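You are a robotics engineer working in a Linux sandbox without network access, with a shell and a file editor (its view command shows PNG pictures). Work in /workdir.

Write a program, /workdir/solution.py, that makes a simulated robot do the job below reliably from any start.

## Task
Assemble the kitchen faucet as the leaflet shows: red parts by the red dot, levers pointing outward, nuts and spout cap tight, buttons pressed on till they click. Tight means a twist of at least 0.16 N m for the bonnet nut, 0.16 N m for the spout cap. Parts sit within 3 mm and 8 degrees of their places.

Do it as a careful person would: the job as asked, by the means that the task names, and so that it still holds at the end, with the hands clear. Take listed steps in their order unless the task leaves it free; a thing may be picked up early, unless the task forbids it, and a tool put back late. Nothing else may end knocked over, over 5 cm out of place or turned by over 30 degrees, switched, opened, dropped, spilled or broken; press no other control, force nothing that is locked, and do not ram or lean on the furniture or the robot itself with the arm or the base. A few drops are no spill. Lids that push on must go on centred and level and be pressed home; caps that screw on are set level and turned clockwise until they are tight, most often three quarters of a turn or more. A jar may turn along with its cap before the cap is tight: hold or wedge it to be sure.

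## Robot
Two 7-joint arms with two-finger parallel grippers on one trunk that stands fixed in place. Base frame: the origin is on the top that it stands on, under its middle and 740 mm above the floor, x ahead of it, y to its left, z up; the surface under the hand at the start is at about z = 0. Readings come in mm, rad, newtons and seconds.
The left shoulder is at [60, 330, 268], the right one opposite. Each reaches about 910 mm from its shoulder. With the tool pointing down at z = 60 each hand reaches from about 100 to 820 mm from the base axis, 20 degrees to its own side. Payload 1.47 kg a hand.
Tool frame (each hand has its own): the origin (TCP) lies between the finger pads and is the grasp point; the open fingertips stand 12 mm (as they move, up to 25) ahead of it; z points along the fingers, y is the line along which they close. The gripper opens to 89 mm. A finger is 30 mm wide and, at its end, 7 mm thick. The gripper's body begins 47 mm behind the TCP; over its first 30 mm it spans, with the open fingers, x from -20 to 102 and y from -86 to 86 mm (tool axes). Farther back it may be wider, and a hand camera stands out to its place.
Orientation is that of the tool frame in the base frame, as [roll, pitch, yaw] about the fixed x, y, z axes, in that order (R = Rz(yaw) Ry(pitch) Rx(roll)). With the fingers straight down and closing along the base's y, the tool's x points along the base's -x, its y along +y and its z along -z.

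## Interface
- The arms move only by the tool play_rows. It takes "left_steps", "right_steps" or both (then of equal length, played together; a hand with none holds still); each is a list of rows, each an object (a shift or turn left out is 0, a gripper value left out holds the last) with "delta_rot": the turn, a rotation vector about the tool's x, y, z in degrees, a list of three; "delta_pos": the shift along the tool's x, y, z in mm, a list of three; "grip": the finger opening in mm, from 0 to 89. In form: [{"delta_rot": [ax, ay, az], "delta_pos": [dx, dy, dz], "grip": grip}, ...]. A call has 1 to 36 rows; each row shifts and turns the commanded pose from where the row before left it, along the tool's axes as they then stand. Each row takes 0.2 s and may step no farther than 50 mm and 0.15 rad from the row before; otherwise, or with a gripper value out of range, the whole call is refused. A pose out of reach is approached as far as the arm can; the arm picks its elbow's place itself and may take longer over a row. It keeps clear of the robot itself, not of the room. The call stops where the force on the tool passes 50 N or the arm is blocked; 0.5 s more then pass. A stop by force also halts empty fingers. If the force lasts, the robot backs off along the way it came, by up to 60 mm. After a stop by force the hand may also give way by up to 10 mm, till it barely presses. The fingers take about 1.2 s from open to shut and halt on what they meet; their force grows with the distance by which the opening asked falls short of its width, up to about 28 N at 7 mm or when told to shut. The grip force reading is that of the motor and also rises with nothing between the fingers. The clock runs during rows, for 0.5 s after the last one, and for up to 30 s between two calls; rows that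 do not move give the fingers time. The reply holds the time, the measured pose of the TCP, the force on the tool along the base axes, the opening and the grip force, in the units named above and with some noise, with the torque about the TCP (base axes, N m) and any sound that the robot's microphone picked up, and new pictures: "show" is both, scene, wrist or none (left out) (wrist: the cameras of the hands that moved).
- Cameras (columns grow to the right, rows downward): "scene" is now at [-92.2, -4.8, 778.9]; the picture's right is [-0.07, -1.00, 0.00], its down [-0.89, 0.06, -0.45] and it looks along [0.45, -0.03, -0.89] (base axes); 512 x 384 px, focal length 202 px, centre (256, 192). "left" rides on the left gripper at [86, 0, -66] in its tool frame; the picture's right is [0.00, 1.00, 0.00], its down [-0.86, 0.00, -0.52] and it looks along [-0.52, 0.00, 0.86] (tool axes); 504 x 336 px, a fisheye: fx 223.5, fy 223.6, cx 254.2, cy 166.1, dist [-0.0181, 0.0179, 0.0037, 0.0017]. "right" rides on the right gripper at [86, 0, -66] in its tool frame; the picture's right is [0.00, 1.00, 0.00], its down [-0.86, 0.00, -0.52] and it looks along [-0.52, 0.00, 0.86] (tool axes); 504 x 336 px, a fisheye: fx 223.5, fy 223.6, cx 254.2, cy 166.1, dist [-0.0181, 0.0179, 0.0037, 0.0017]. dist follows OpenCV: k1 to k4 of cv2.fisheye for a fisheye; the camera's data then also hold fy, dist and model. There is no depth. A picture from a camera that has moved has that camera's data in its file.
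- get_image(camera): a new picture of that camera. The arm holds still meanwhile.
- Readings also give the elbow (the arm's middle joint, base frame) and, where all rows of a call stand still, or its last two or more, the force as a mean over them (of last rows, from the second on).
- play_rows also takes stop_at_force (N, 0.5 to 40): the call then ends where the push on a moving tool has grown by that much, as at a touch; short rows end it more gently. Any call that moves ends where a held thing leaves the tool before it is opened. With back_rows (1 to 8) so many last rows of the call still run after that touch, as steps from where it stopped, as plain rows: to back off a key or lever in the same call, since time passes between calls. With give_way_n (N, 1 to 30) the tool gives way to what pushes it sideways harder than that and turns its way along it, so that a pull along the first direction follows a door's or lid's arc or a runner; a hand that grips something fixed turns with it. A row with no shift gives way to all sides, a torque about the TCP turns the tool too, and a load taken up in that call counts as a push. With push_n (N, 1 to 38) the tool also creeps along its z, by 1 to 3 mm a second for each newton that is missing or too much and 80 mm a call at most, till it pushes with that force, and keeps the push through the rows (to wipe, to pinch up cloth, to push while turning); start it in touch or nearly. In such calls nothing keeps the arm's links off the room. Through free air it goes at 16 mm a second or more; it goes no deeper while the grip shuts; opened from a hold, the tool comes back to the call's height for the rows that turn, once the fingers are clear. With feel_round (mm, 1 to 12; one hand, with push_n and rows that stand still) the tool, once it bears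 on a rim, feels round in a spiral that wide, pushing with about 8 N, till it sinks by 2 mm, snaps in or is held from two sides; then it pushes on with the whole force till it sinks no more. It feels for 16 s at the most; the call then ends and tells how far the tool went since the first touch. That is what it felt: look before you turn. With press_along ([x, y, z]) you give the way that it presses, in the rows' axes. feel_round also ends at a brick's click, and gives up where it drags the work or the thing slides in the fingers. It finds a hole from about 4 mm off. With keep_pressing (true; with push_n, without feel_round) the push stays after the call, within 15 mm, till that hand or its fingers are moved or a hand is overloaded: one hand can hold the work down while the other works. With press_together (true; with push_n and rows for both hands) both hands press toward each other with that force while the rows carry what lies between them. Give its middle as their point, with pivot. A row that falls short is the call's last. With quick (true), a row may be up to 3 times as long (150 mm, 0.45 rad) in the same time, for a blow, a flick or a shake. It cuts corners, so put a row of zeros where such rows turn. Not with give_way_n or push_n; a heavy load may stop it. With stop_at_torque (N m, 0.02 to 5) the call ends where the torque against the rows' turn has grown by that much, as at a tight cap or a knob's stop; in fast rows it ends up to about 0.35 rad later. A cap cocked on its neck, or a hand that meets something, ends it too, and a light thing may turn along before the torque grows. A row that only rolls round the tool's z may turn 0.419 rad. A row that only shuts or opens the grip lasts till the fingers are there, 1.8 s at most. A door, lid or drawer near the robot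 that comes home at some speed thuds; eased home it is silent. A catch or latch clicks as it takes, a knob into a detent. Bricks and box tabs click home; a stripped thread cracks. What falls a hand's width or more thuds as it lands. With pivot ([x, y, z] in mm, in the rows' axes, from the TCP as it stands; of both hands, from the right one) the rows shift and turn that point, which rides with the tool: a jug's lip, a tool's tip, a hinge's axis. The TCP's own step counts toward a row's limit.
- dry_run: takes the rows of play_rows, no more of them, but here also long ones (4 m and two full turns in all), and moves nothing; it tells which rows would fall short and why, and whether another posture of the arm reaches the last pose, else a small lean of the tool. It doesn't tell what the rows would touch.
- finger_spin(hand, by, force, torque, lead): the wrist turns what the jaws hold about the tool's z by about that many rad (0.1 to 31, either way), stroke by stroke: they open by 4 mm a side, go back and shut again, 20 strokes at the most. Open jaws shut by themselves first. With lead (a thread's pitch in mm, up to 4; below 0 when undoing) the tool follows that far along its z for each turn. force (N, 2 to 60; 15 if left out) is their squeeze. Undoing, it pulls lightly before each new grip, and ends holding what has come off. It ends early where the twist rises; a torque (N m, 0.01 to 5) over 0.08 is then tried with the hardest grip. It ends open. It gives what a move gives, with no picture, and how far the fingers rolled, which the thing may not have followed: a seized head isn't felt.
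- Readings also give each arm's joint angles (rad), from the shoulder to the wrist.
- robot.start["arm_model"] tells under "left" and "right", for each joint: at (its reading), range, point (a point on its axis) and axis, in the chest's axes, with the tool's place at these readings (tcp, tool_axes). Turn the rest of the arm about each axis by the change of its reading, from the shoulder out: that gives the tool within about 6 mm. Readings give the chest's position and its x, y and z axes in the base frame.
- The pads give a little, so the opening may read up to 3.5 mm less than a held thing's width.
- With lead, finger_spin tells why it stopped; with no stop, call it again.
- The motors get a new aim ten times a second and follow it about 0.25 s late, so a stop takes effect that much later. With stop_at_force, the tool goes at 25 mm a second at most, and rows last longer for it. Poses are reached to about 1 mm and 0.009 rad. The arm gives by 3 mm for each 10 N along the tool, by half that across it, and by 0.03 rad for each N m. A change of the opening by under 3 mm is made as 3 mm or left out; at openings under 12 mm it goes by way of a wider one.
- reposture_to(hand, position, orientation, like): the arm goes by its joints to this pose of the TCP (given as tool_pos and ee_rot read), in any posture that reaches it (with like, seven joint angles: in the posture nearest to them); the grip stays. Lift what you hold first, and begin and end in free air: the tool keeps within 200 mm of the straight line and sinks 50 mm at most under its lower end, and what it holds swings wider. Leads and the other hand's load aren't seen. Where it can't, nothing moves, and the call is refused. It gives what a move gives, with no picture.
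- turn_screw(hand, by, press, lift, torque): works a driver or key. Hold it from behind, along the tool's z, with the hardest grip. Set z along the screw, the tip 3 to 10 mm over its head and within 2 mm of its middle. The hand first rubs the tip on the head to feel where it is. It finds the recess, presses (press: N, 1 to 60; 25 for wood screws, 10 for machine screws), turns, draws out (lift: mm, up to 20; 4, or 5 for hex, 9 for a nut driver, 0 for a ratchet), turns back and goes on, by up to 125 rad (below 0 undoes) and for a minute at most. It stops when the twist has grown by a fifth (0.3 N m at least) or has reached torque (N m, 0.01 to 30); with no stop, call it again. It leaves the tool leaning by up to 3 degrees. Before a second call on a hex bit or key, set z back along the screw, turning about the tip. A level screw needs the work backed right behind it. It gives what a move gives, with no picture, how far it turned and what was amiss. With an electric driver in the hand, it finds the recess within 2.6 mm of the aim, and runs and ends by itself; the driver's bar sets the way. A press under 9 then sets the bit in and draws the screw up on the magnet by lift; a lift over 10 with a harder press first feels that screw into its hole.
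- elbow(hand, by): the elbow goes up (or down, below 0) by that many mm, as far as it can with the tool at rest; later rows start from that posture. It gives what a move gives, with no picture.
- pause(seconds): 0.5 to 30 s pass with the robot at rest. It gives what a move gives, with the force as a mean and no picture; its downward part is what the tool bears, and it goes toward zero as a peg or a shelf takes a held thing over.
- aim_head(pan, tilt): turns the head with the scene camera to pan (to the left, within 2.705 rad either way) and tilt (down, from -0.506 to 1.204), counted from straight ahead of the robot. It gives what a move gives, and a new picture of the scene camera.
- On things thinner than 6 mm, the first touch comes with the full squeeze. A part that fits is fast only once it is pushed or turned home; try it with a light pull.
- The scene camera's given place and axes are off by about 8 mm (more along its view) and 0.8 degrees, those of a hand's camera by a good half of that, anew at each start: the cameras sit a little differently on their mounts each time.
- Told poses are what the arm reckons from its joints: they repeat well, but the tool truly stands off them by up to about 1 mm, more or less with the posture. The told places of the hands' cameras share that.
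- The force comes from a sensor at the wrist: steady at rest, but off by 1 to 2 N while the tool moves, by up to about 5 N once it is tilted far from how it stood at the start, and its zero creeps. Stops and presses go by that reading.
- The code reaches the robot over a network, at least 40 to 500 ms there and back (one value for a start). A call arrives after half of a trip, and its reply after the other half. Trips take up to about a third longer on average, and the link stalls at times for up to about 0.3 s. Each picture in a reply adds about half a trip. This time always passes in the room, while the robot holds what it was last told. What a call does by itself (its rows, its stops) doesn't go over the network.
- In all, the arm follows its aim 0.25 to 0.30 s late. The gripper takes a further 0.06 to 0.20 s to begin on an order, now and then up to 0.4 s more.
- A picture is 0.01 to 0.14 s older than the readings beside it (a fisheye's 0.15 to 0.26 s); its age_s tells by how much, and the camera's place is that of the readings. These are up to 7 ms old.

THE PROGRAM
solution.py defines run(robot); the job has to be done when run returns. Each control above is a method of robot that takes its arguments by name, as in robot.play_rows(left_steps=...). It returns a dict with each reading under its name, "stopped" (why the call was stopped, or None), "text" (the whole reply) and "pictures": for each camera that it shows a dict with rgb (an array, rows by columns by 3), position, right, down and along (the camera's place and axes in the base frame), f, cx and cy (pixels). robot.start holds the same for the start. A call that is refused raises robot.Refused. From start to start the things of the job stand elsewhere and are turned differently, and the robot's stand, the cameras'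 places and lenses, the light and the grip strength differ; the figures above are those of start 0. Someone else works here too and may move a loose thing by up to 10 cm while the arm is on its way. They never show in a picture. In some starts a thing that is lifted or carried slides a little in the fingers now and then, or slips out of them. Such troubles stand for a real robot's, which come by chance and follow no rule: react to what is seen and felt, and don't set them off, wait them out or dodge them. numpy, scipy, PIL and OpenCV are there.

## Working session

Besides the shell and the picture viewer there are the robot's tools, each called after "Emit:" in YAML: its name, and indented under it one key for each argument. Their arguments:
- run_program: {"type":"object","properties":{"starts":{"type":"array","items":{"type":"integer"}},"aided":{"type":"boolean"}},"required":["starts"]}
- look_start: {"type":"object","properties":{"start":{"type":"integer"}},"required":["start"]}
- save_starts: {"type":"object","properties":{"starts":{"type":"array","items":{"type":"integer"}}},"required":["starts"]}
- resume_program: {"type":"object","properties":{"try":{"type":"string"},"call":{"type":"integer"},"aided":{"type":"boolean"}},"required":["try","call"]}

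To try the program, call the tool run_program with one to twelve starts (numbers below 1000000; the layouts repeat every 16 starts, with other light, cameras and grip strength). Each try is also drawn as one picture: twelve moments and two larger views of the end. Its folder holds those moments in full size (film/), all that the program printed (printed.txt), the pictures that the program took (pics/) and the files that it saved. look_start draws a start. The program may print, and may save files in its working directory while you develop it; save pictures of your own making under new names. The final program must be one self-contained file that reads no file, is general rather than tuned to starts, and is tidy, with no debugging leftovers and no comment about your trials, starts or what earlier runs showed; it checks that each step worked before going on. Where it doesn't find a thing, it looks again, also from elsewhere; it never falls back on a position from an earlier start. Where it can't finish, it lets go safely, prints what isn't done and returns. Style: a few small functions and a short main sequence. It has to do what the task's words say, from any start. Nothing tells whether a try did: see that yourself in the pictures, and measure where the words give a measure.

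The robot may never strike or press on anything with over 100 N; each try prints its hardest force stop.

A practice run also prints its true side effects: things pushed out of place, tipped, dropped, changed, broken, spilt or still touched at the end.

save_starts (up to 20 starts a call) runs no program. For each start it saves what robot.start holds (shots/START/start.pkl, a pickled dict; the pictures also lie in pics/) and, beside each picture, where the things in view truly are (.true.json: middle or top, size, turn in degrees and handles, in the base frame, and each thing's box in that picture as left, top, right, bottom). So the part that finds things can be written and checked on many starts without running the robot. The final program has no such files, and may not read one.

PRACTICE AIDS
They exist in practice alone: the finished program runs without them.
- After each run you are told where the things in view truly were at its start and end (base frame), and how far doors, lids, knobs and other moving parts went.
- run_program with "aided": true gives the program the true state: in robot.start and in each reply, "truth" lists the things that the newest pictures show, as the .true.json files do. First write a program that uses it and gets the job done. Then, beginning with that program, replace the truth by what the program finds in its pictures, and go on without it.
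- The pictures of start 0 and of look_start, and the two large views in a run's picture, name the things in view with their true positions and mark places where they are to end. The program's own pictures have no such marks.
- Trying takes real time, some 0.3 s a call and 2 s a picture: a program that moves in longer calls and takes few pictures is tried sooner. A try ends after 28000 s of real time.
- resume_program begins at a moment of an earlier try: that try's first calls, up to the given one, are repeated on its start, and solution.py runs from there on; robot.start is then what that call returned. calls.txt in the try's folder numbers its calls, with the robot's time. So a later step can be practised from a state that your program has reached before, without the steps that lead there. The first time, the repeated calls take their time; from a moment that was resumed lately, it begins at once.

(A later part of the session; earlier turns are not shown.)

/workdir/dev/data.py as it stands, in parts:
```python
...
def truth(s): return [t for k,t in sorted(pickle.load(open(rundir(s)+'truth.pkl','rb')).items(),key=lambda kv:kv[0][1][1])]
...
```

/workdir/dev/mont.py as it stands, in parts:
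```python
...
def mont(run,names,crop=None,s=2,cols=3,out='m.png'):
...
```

View /workdir/dev/m.png

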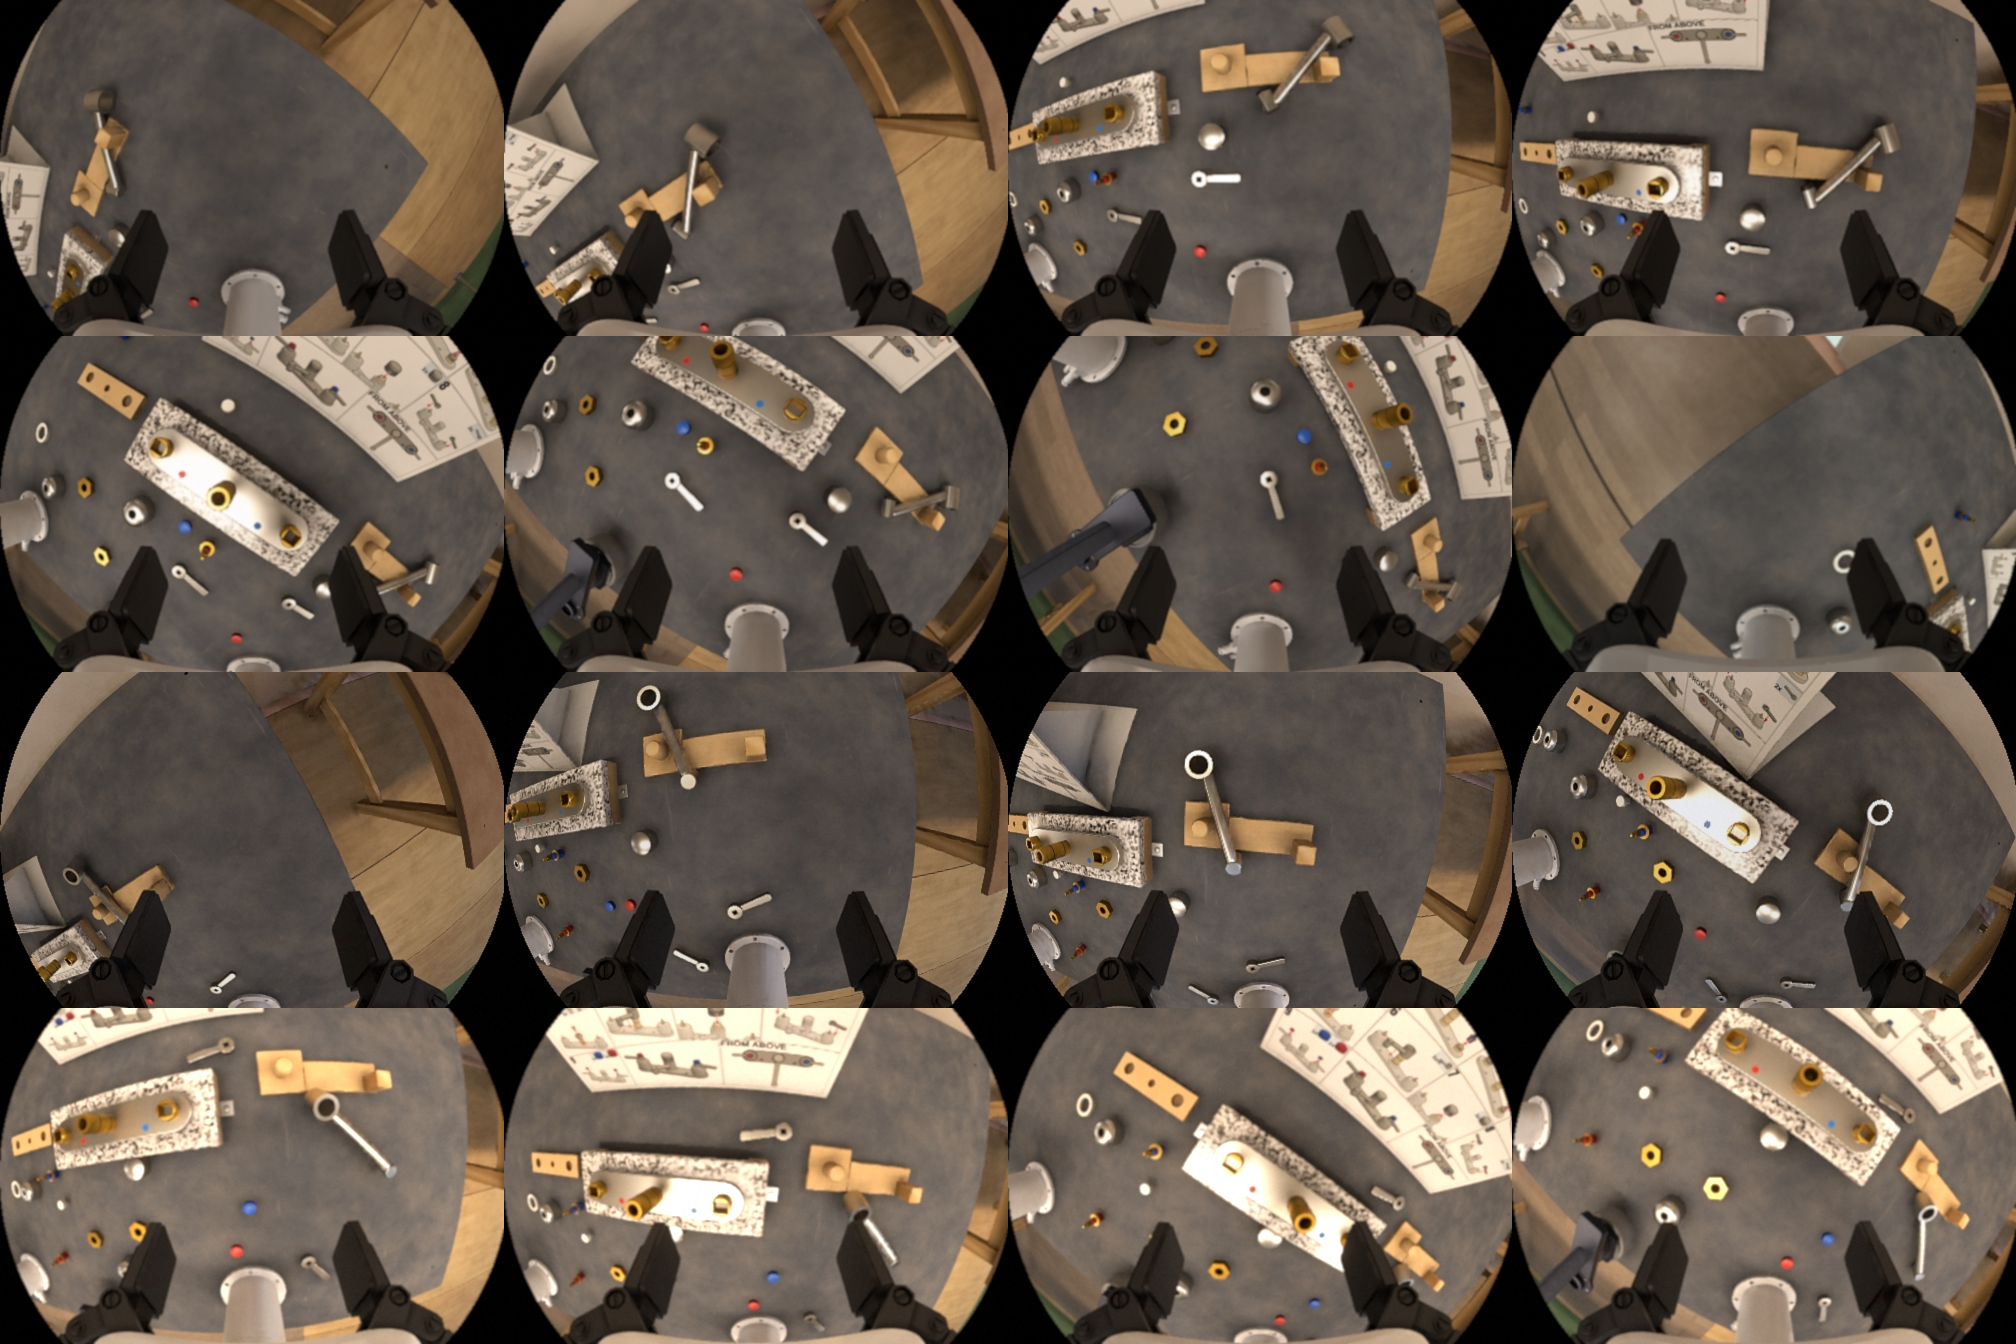

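```bash
cd /workdir; ls; ls dev; cat dev/base.py; cat dev/e5.py
```

```text
dev
pics
runs
shots
solution.py
start0
ba.py
base.py
data.py
e1.py
e2.py
e3.py
e4.py
e5.py
g1.py
lay.py
m.png
m2.png
m3.png
mont.py
vis.py
import numpy as np, cv2, pickle, time
from scipy.spatial.transform import Rotation as Rot

def rz(a): return Rot.from_euler('z',a,degrees=True).as_matrix()
def ry(a): return Rot.from_euler('y',a,degrees=True).as_matrix()
def rx(a): return Rot.from_euler('x',a,degrees=True).as_matrix()
DOWN=np.diag([-1.,1,-1])
class Bot:
    def __init__(s,robot):
        s.r=robot; s.last=robot.start; s.n=0; s.log=[]
    def pose(s,h):
        return np.array(s.last[h+'_tool_pos'],float), Rot.from_euler('xyz',s.last[h+'_ee_rot']).as_matrix()
    def call(s,name,**k):
        r=getattr(s.r,name)(**k)
        s.n+=1
        if 'left_tool_pos' in r: s.last=r
        return r
    def rows(s,h,p,R,step=40,astep=0.13,grip=None,frm=None):
        p0,R0=frm or s.pose(h)
        p=np.array(p,float)
        if R is None: R=R0
        rv=Rot.from_matrix(R0.T@R).as_rotvec()
        n=int(max(1,np.ceil(np.linalg.norm(p-p0)/step),np.ceil(np.linalg.norm(rv)/astep)))
        out=[]
        for i in range(n):
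            Ri=R0@Rot.from_rotvec(rv*i/n).as_matrix()
            row={'delta_pos':(Ri.T@(p-p0)/n).tolist(),'delta_rot':np.degrees(rv/n).tolist()}
            if grip is not None: row['grip']=grip
            out.append(row)
        return out
    def move(s,h,p,R=None,step=40,astep=0.13,grip=None,**k):
        rows=s.rows(h,p,R,step,astep,grip)
        while rows:
            part,rows=rows[:36],rows[36:]
            kk=dict(k)
            if rows: kk.pop('show',None)
            r=s.call('play_rows',**{h+'_steps':part},**kk)
            if r['stopped']: break
        return r
    def snap(s,h,tag):
        r=s.call('get_image',camera=h)
        r={**s.last,**r}
        s.keep(r,tag)
        return r
    def keep(s,r,tag):
        pickle.dump(r,open(f'{tag}.pkl','wb'))
    def grip(s,h,g,n=1):
        return s.call('play_rows',**{h+'_steps':[{'grip':g}]*n})
def brief(r,h):
    extra=[l for l in r['text'].split('\n') if not any(l.startswith(k) for k in ('left_','right_','chest','head','time_s','left joints','right joints'))]
    return f"t={r['time_s']} p={r[h+'_tool_pos']} rot={r[h+'_ee_rot']} F={r[h+'_ft_force']} T={r[h+'_torque']} gap={r[h+'_finger_gap']} gf={r[h+'_grasp_force']} stop={r['stopped']} {extra}"
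CAM=np.array([86,0,-66.]); AL=np.array([-0.517,0,0.856])
def look(b,h,target,dist,yaw,elev,tag):
    R=rz(yaw)@ry(elev-58.9)@DOWN
    cp=np.array(target,float)-R@AL*dist
    p=cp-R@CAM
    r=b.move(h,p,R,grip=89)
    if r['stopped'] or np.linalg.norm(np.array(r[h+'_tool_pos'])-p)>3: print(tag,np.round(p),brief(r,h))
    b.snap(h,tag)
def up(b,h,z=230):
    p,R=b.pose(h); p[2]=max(p[2],z); b.move(h,p,R)
SH={'left':np.array([60.,330,0]),'right':np.array([60.,-330,0])}
def polar(h,p,R):
    d=np.array(p,float)-SH[h]; az=np.degrees(np.arctan2(d[1],d[0]))
    Q=rz(-az)@R; z=Q[:,2]; ax=np.cross([0,0,-1],z); n=np.linalg.norm(ax)
    sw=ax/max(n,1e-9)*np.arctan2(n,-z[2])
    T=Rot.from_rotvec(-sw).as_matrix()@Q@DOWN
    return np.array([az,np.hypot(d[0],d[1]),d[2],sw[0],sw[1],np.degrees(np.arctan2(T[1,0],T[0,0]))%360])
def unpolar(h,q):
    return SH[h]+rz(q[0])@[q[1],0,q[2]], rz(q[0])@Rot.from_rotvec([q[3],q[4],0]).as_matrix()@rz(q[5])@DOWN
def arc(h,a,b,step=40,astep=7):
    qa,qb=polar(h,*a),polar(h,*b); d=qb-qa
    n=int(np.ceil(max(1,np.linalg.norm([np.radians(d[0])*max(qa[1],qb[1]),d[1],d[2]])/step,(np.hypot(abs(d[0]+d[5]),np.degrees(np.hypot(d[3],d[4]))+abs(d[0])*0.3))/astep)))
    return [unpolar(h,qa+d*(i+1)/n) for i in range(n)]
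def torows(a,poses,grip=None):
    out=[]
    for b in poses:
        row={'delta_pos':(a[1].T@(b[0]-a[0])).tolist(),'delta_rot':Rot.from_matrix(a[1].T@b[1]).as_rotvec(degrees=True).tolist()}
        if grip is not None: row['grip']=grip
        out.append(row); a=b
    return out
def go(b,h,p,R,grip=None,**k):
    a=b.pose(h); rows=torows(a,arc(h,a,(np.array(p,float),R)),grip)
    while rows:
        part,rows=rows[:36],rows[36:]
        r=b.call('play_rows',**{h+'_steps':part},**({} if rows else k))
        if r['stopped'] or 'out of reach' in r['text']: print('go',np.round(p),brief(r,h),r[h+'_joint angles']); break
    return r
def campose(h,cam,tilt,psi=180):
    d=np.array(cam,float)-SH[h]; az=np.degrees(np.arctan2(d[1],d[0]))
    R=rz(az+psi)@ry(tilt)@DOWN
    return np.array(cam,float)-R@CAM,R
PARK={'left':([90,700,340],rz(85+180)@DOWN),'right':([90,-700,340],rz(-85+180)@DOWN)}
def run(robot):
    b=Bot(robot)
    T={}
    def note(r):
        for t in r.get('truth',[]): T[(t['name'],tuple(t['centre']))]=t
    for h in PARK:
        p,R=b.pose(h); d=p-SH[h]; az=np.degrees(np.arctan2(d[1],d[0]))
        q=polar(h,p,R)[5]; j=b.last[h+'_joint angles'][6]
        print(h,'psi',q,180+np.degrees(j)*(1 if h=='left' else -1))
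        go(b,h,*PARK[h])
    for h,sg in (('right',1),('left',-1)):
        for i,(rad,az) in enumerate([(330,-55),(480,-30),(300,-5),(440,5),(480,35),(320,35),(350,62)]):
            cam=SH[h]+rz(sg*az)@[rad,0,350]
            r=go(b,h,*campose(h,cam,20),grip=89)
            note(b.snap(h,f'sv_{h}{i}'))
        go(b,h,*PARK[h])
    pickle.dump(T,open('truth.pkl','wb'))
    for h in ('right','left'):
        for i,((name,c),t) in enumerate(sorted(T.items(),key=lambda kv:kv[0][1][1])):
            if name=='leaflet' or (c[1]>0)!=(h=='left'): continue
            c=np.array(c); d=c-SH[h]; rad=np.hypot(d[0],d[1]); az=np.degrees(np.arctan2(d[1],d[0]))
            for k,(psi,tilt) in enumerate([(180,0),(90 if h=='left' else 270,15)]):
                dist=230 if name=='swivel spout' else 190
                for lean in (0,15,30):
                    R=rz(az)@ry(lean)@rz(psi)@ry(tilt)@DOWN
                    p=c-R@AL*dist-R@CAM; p[2]=max(p[2],165)
                    if 'short' not in robot.dry_run(**{h+'_steps':torows(b.pose(h),arc(h,b.pose(h),(p,R),150,30))})['text']:
                        go(b,h,p,R); b.snap(h,f'near{i}_{k}'); break
                else: print('no view',name,c,k)
        go(b,h,*PARK[h])
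```

```bash
cd /workdir; cat dev/vis.py dev/ba.py dev/mont.py dev/data.py dev/g1.py; ls runs; ls runs/004_start0 | head -80
```

```text
import numpy as np, cv2, pickle
def project(c,P):
    P=np.asarray(P,float)-c['position']
    x=P@c['right'];y=P@c['down'];z=P@c['along']
    if c.get('model')=='fisheye':
        r=np.hypot(x,y)+1e-9; th=np.arctan2(r,z); k=c['dist']; t2=th*th
        d=th*(1+t2*(k[0]+t2*(k[1]+t2*(k[2]+t2*k[3]))))
        return np.stack([c['cx']+c['f']*d*x/r,c['cy']+c['fy']*d*y/r],-1)
    return np.stack([c['cx']+c['f']*x/z,c['cy']+c['f']*y/z],-1)
def rays(c,uv):
    uv=np.asarray(uv,float)
    x=(uv[...,0]-c['cx'])/c['f'];y=(uv[...,1]-c['cy'])/c.get('fy',c['f'])
    if c.get('model')=='fisheye':
        d=np.hypot(x,y)+1e-9;th=d.copy();k=c['dist']
        for _ in range(8):
            t2=th*th; th=d/(1+t2*(k[0]+t2*(k[1]+t2*(k[2]+t2*k[3]))))
        s=np.sin(th)/d; x,y,z=x*s,y*s,np.cos(th)
    else:
        n=np.sqrt(x*x+y*y+1);x,y,z=x/n,y/n,1/n
    return x[...,None]*c['right']+y[...,None]*c['down']+z[...,None]*c['along']
def onz(c,uv,z):
    d=rays(c,uv); return c['position']+d*((z-c['position'][2])/d[...,2])[...,None]
def plane(c,o,u,v,w,h,res,interp=cv2.INTER_CUBIC):
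    a,b=np.meshgrid(np.arange(int(w/res))*res,np.arange(int(h/res))*res)
    P=np.array(o,float)+a[...,None]*np.array(u,float)+b[...,None]*np.array(v,float)
    m=project(c,P).astype(np.float32)
    return cv2.remap(c['rgb'],m[...,0],m[...,1],interp)
def load(f,cam=None):
    r=pickle.load(open(f,'rb')); 
    return r['pictures'][cam] if cam else list(r['pictures'].values())[0]
def save(f,im): cv2.imwrite(f,np.ascontiguousarray(im[...,::-1]) if im.ndim==3 else im)
def pinhole(c,target,up,f,w,h):
    al=np.array(target,float)-c['position'];al/=np.linalg.norm(al)
    r=np.cross(al,up);r/=np.linalg.norm(r);d=np.cross(al,r)
    return plane(c,c['position']+al*f-r*w/2-d*h/2,r,d,w,h,1)
from vis import *
from scipy.spatial.transform import Rotation as Rot
from scipy.optimize import least_squares
import itertools
MOUNT=np.array([[0,1,0],[-0.856,0,-0.517],[-0.517,0,0.856]]).T
def loadv(f):
    r=pickle.load(open(f,'rb')); h,c=list(r['pictures'].items())[0]
    c=dict(c); c['hand']=h
    c['A']=np.stack([c['right'],c['down'],c['along']],1); c['R']=c['A']@MOUNT.T; c['p']=c['position']-c['R']@[86.4,0,-66.4]
    return c
def corr(c,x):
    c=dict(c); A=c['A']; c['position']=c['position']+A@x[:3]
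    A=A@Rot.from_rotvec(x[3:6]/100).as_matrix(); c['right'],c['down'],c['along']=A.T
    return c
def matches(V):
    sift=cv2.SIFT_create(contrastThreshold=0.02,enable_precise_upscale=True)
    F=[]
    for c in V:
        g=cv2.cvtColor(c['rgb'],cv2.COLOR_RGB2GRAY)
        k,d=sift.detectAndCompute(g,None); F.append((np.array([p.pt for p in k]),d))
    M=[]
    for i,j in itertools.combinations(range(len(V)),2):
        m=[a for a,b in cv2.BFMatcher().knnMatch(F[i][1],F[j][1],2) if a.distance<0.7*b.distance]
        if len(m)<10: continue
        a=F[i][0][[x.queryIdx for x in m]]; b=F[j][0][[x.trainIdx for x in m]]
        k=np.linalg.norm(a-b,axis=1)>3
        M.append((i,j,a[k],b[k]))
    return M
def epi(V,M):
    out=[]
    for i,j,a,b in M:
        da=rays(V[i],a);db=rays(V[j],b);t=V[j]['position']-V[i]['position']
        na=np.cross(t,da);nb=np.cross(t,db)
        out.append(223*np.sum(na*db,1)/np.sqrt(np.sum(na*na,1)+np.sum(nb*nb,1)))
    return np.concatenate(out)
def calib(V,verbose=True):
    M=matches(V)
    x=np.zeros(6)
    for fs in (3,1,0.3):
        x=least_squares(lambda x:epi([corr(c,x) for c in V],M),x,loss='cauchy',f_scale=fs).x
    e=epi([corr(c,x) for c in V],M)
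    if verbose: print(len(e),np.round(x,2),'median',np.median(abs(e)), 'tool-frame',np.round(V[0]['R'].T@(corr(V[0],x)['position']-V[0]['p']),2))
    return x,M
if __name__=='__main__':
    R='../runs/004_start0/'
    V=[loadv(R+n+'.pkl') for n in 'cold0 cold1 cold2 post0 post1 post2 hot0 hot1 cc0 sp0 sp1 sp2 cap0'.split()]
    x,M=calib(V)
    V2=[loadv(R+f'leaf{i}.pkl') for i in range(12)]
    calib(V2)
    calib(V+V2[::3])
    V3=[loadv(R+n+'.pkl') for n in 'nut0 nut1 hc0 hc1 div0 div1 ring0 ring1 bell0 bell1'.split()]
    calib(V3)
import sys
from vis import *
def mont(run,names,crop=None,s=2,cols=3,out='m.png'):
    ims=[]
    for n in names:
        c=load(f'../runs/{run}/{n}.pkl')
        im=c['rgb']
        if crop: im=im[crop[1]:crop[3],crop[0]:crop[2]]
        im=cv2.resize(np.ascontiguousarray(im[::-1,::-1]),None,fx=s,fy=s,interpolation=cv2.INTER_CUBIC)
        cv2.putText(im,n,(5,20),0,0.7,(255,255,0),2)
        ims.append(im)
    grid(ims,cols,out)
def grid(ims,cols,out='m.png'):
    ims=list(ims)
    while len(ims)%cols: ims.append(ims[0]*0)
    save(out,np.vstack([np.hstack(ims[i:i+cols]) for i in range(0,len(ims),cols)]))
from ba import *
from mont import grid
import glob
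def rundir(s): return f'../runs/{"007" if s<4 else "008"}_start{s}/'
def survey(s): return [loadv(rundir(s)+f'sv_{h}{i}.pkl') for h in('right','left') for i in range(7)]
def truth(s): return [t for k,t in sorted(pickle.load(open(rundir(s)+'truth.pkl','rb')).items(),key=lambda kv:kv[0][1][1])]
def near(s,i): return [loadv(f) for f in sorted(glob.glob(rundir(s)+f'near{i}_*.pkl'))]
from ba import *
from mont import grid
R='../runs/004_start0/'
X={'right':np.array([0.27,-1.22,-2.99,-0.81,-0.37,0.39])}
def L(n):
    c=loadv(R+n+'.pkl'); return corr(c,X[c['hand']])
def ruled(c,o,u,v,w,h,res,step=10,a0=0,b0=0,sa=1,sb=1):
    im=plane(c,o,u,v,w,h,res).copy()
    for k in np.arange(0,w,step):
        x=int(round(k/res)); im[::6,x]=(0,255,255); cv2.putText(im,f'{a0+sa*k:.0f}',(x+2,12),0,0.4,(0,255,0),1)
    for k in np.arange(0,h,step):
        y=int(round(k/res)); im[y,::6]=(0,255,255); cv2.putText(im,f'{b0+sb*k:.0f}',(2,y+12),0,0.4,(0,255,0),1)
    return im
def top(c,x,y,z,w,res,step=10): return ruled(c,[x+w/2,y+w/2,z],[0,-1,0],[-1,0,0],w,w,res,step,y+w/2,x+w/2,-1,-1)
if __name__=='__main__':
    V=[L(n) for n in 'cold0 cold1 cold2 post0 post1 post2 hot0 hot1 cc0'.split()]
    M=matches(V)
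    P=[]
    for i,j,a,b in M:
        da=rays(V[i],a);db=rays(V[j],b)
        for p,q in zip(da,db):
            A=2*np.eye(3)-np.outer(p,p)-np.outer(q,q)
            if p@q>0.93: continue
            x=np.linalg.solve(A,(np.eye(3)-np.outer(p,p))@V[i]['position']+(np.eye(3)-np.outer(q,q))@V[j]['position'])
            if np.linalg.norm(project(V[i],x)-a[np.argmax(da@p)])<0.5: P.append(x)
    P=np.array(P); k=(P[:,0]>345)&(P[:,0]<460)&(abs(P[:,1]+40)<150)
    print(np.histogram(P[k,2],np.arange(40,70,1)))
    grid([top(L('cold0'),400,-150,75,80,0.125),top(L('cold1'),400,-150,75,80,0.125),top(L('cold2'),400,-150,75,80,0.125),
          top(L('post0'),400,-40,125,80,0.125),top(L('post1'),400,-40,125,80,0.125),top(L('post2'),400,-40,125,80,0.125)],3)
002_start1
003_start0
004_start0
005_start0
006_start0
007_start0
007_start1
007_start2
007_start3
008_start10
008_start11
008_start12
008_start13
008_start14
008_start15
008_start4
008_start5
008_start6
008_start7
008_start8
008_start9
bell0.pkl
bell1.pkl
but1.pkl
calls.txt
cap0.pkl
cc0.pkl
cold0.pkl
cold1.pkl
cold2.pkl
div0.pkl
div1.pkl
film
film.png
hc0.pkl
hc1.pkl
hc2.pkl
hot0.pkl
hot1.pkl
leaf0.pkl
leaf1.pkl
leaf10.pkl
leaf11.pkl
leaf2.pkl
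leaf3.pkl
leaf4.pkl
leaf5.pkl
leaf6.pkl
leaf7.pkl
leaf8.pkl
leaf9.pkl
lev0.pkl
lev1.pkl
nut0.pkl
nut1.pkl
pics
post0.pkl
post1.pkl
post2.pkl
printed.txt
ring0.pkl
ring1.pkl
solution.py
sp0.pkl
sp1.pkl
sp2.pkl
```

View /workdir/start0/pics/000_scene.png

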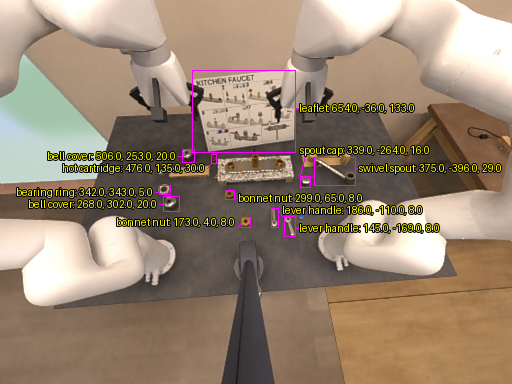

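```bash
cd /workdir/dev; python -c "
from mont import *
mont('004_start0',['cold0','cold1','post0','post1','sp0','sp1','sp2','cap0','lev0','lev1','but1','hc0'],s=1.3,cols=3)
"; python -c "
from data import *
for t in truth(0): print(t)
"
```

```text
{'name': 'swivel spout', 'centre': [375.0, -396.0, 29.0], 'size': [40.0, 182.0, 87.0], 'yaw': 144.0, 'tilt': 15, 'foot_top_z': [-37.0, 95.0]}
{'name': 'spout cap', 'centre': [339.0, -264.0, 16.0], 'size': [40.0, 40.0, 32.0], 'yaw': 27.0, 'tilt': 0, 'foot_top_z': [0.0, 32.0]}
{'name': 'hot button', 'centre': [202.0, -262.0, 6.0], 'size': [21.0, 21.0, 13.0], 'yaw': 75.0, 'tilt': 0, 'foot_top_z': [0.0, 13.0]}
{'name': 'cold button', 'centre': [178.0, -219.0, 6.0], 'size': [21.0, 21.0, 13.0], 'yaw': -17.0, 'tilt': 0, 'foot_top_z': [0.0, 13.0]}
{'name': 'lever handle', 'centre': [145.0, -169.0, 8.0], 'size': [79.0, 26.0, 16.0], 'yaw': -169.0, 'tilt': 0, 'foot_top_z': [0.0, 16.0]}
{'name': 'lever handle', 'centre': [186.0, -110.0, 8.0], 'size': [79.0, 26.0, 16.0], 'yaw': -4.0, 'tilt': 0, 'foot_top_z': [0.0, 16.0]}
{'name': 'cold cartridge', 'centre': [489.0, -53.0, 30.0], 'size': [24.0, 24.0, 60.0], 'yaw': -104.0, 'tilt': 0, 'foot_top_z': [0.0, 60.0]}
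{'name': 'leaflet', 'centre': [654.0, -36.0, 133.0], 'size': [420.0, 193.0, 265.0], 'yaw': -83.0, 'tilt': 0, 'foot_top_z': [0.0, 265.0]}
{'name': 'bonnet nut', 'centre': [173.0, 4.0, 8.0], 'size': [34.0, 39.0, 15.0], 'yaw': -149.0, 'tilt': 0, 'foot_top_z': [0.0, 15.0]}
{'name': 'bonnet nut', 'centre': [299.0, 65.0, 8.0], 'size': [34.0, 39.0, 15.0], 'yaw': 24.0, 'tilt': 0, 'foot_top_z': [0.0, 15.0]}
{'name': 'hot cartridge', 'centre': [476.0, 135.0, 30.0], 'size': [24.0, 24.0, 60.0], 'yaw': 133.0, 'tilt': 0, 'foot_top_z': [0.0, 60.0]}
{'name': 'bell cover', 'centre': [506.0, 253.0, 20.0], 'size': [51.0, 51.0, 40.0], 'yaw': 169.0, 'tilt': 0, 'foot_top_z': [0.0, 40.0]}
{'name': 'bell cover', 'centre': [268.0, 302.0, 20.0], 'size': [51.0, 51.0, 40.0], 'yaw': 67.0, 'tilt': 0, 'foot_top_z': [0.0, 40.0]}
{'name': 'bearing ring', 'centre': [342.0, 343.0, 5.0], 'size': [43.0, 43.0, 9.0], 'yaw': 91.0, 'tilt': 0, 'foot_top_z': [0.0, 9.0]}
{'name': 'spray diverter', 'centre': [419.0, 362.0, 14.0], 'size': [19.0, 19.0, 27.0], 'yaw': -9.0, 'tilt': 0, 'foot_top_z': [0.0, 28.0]}
```

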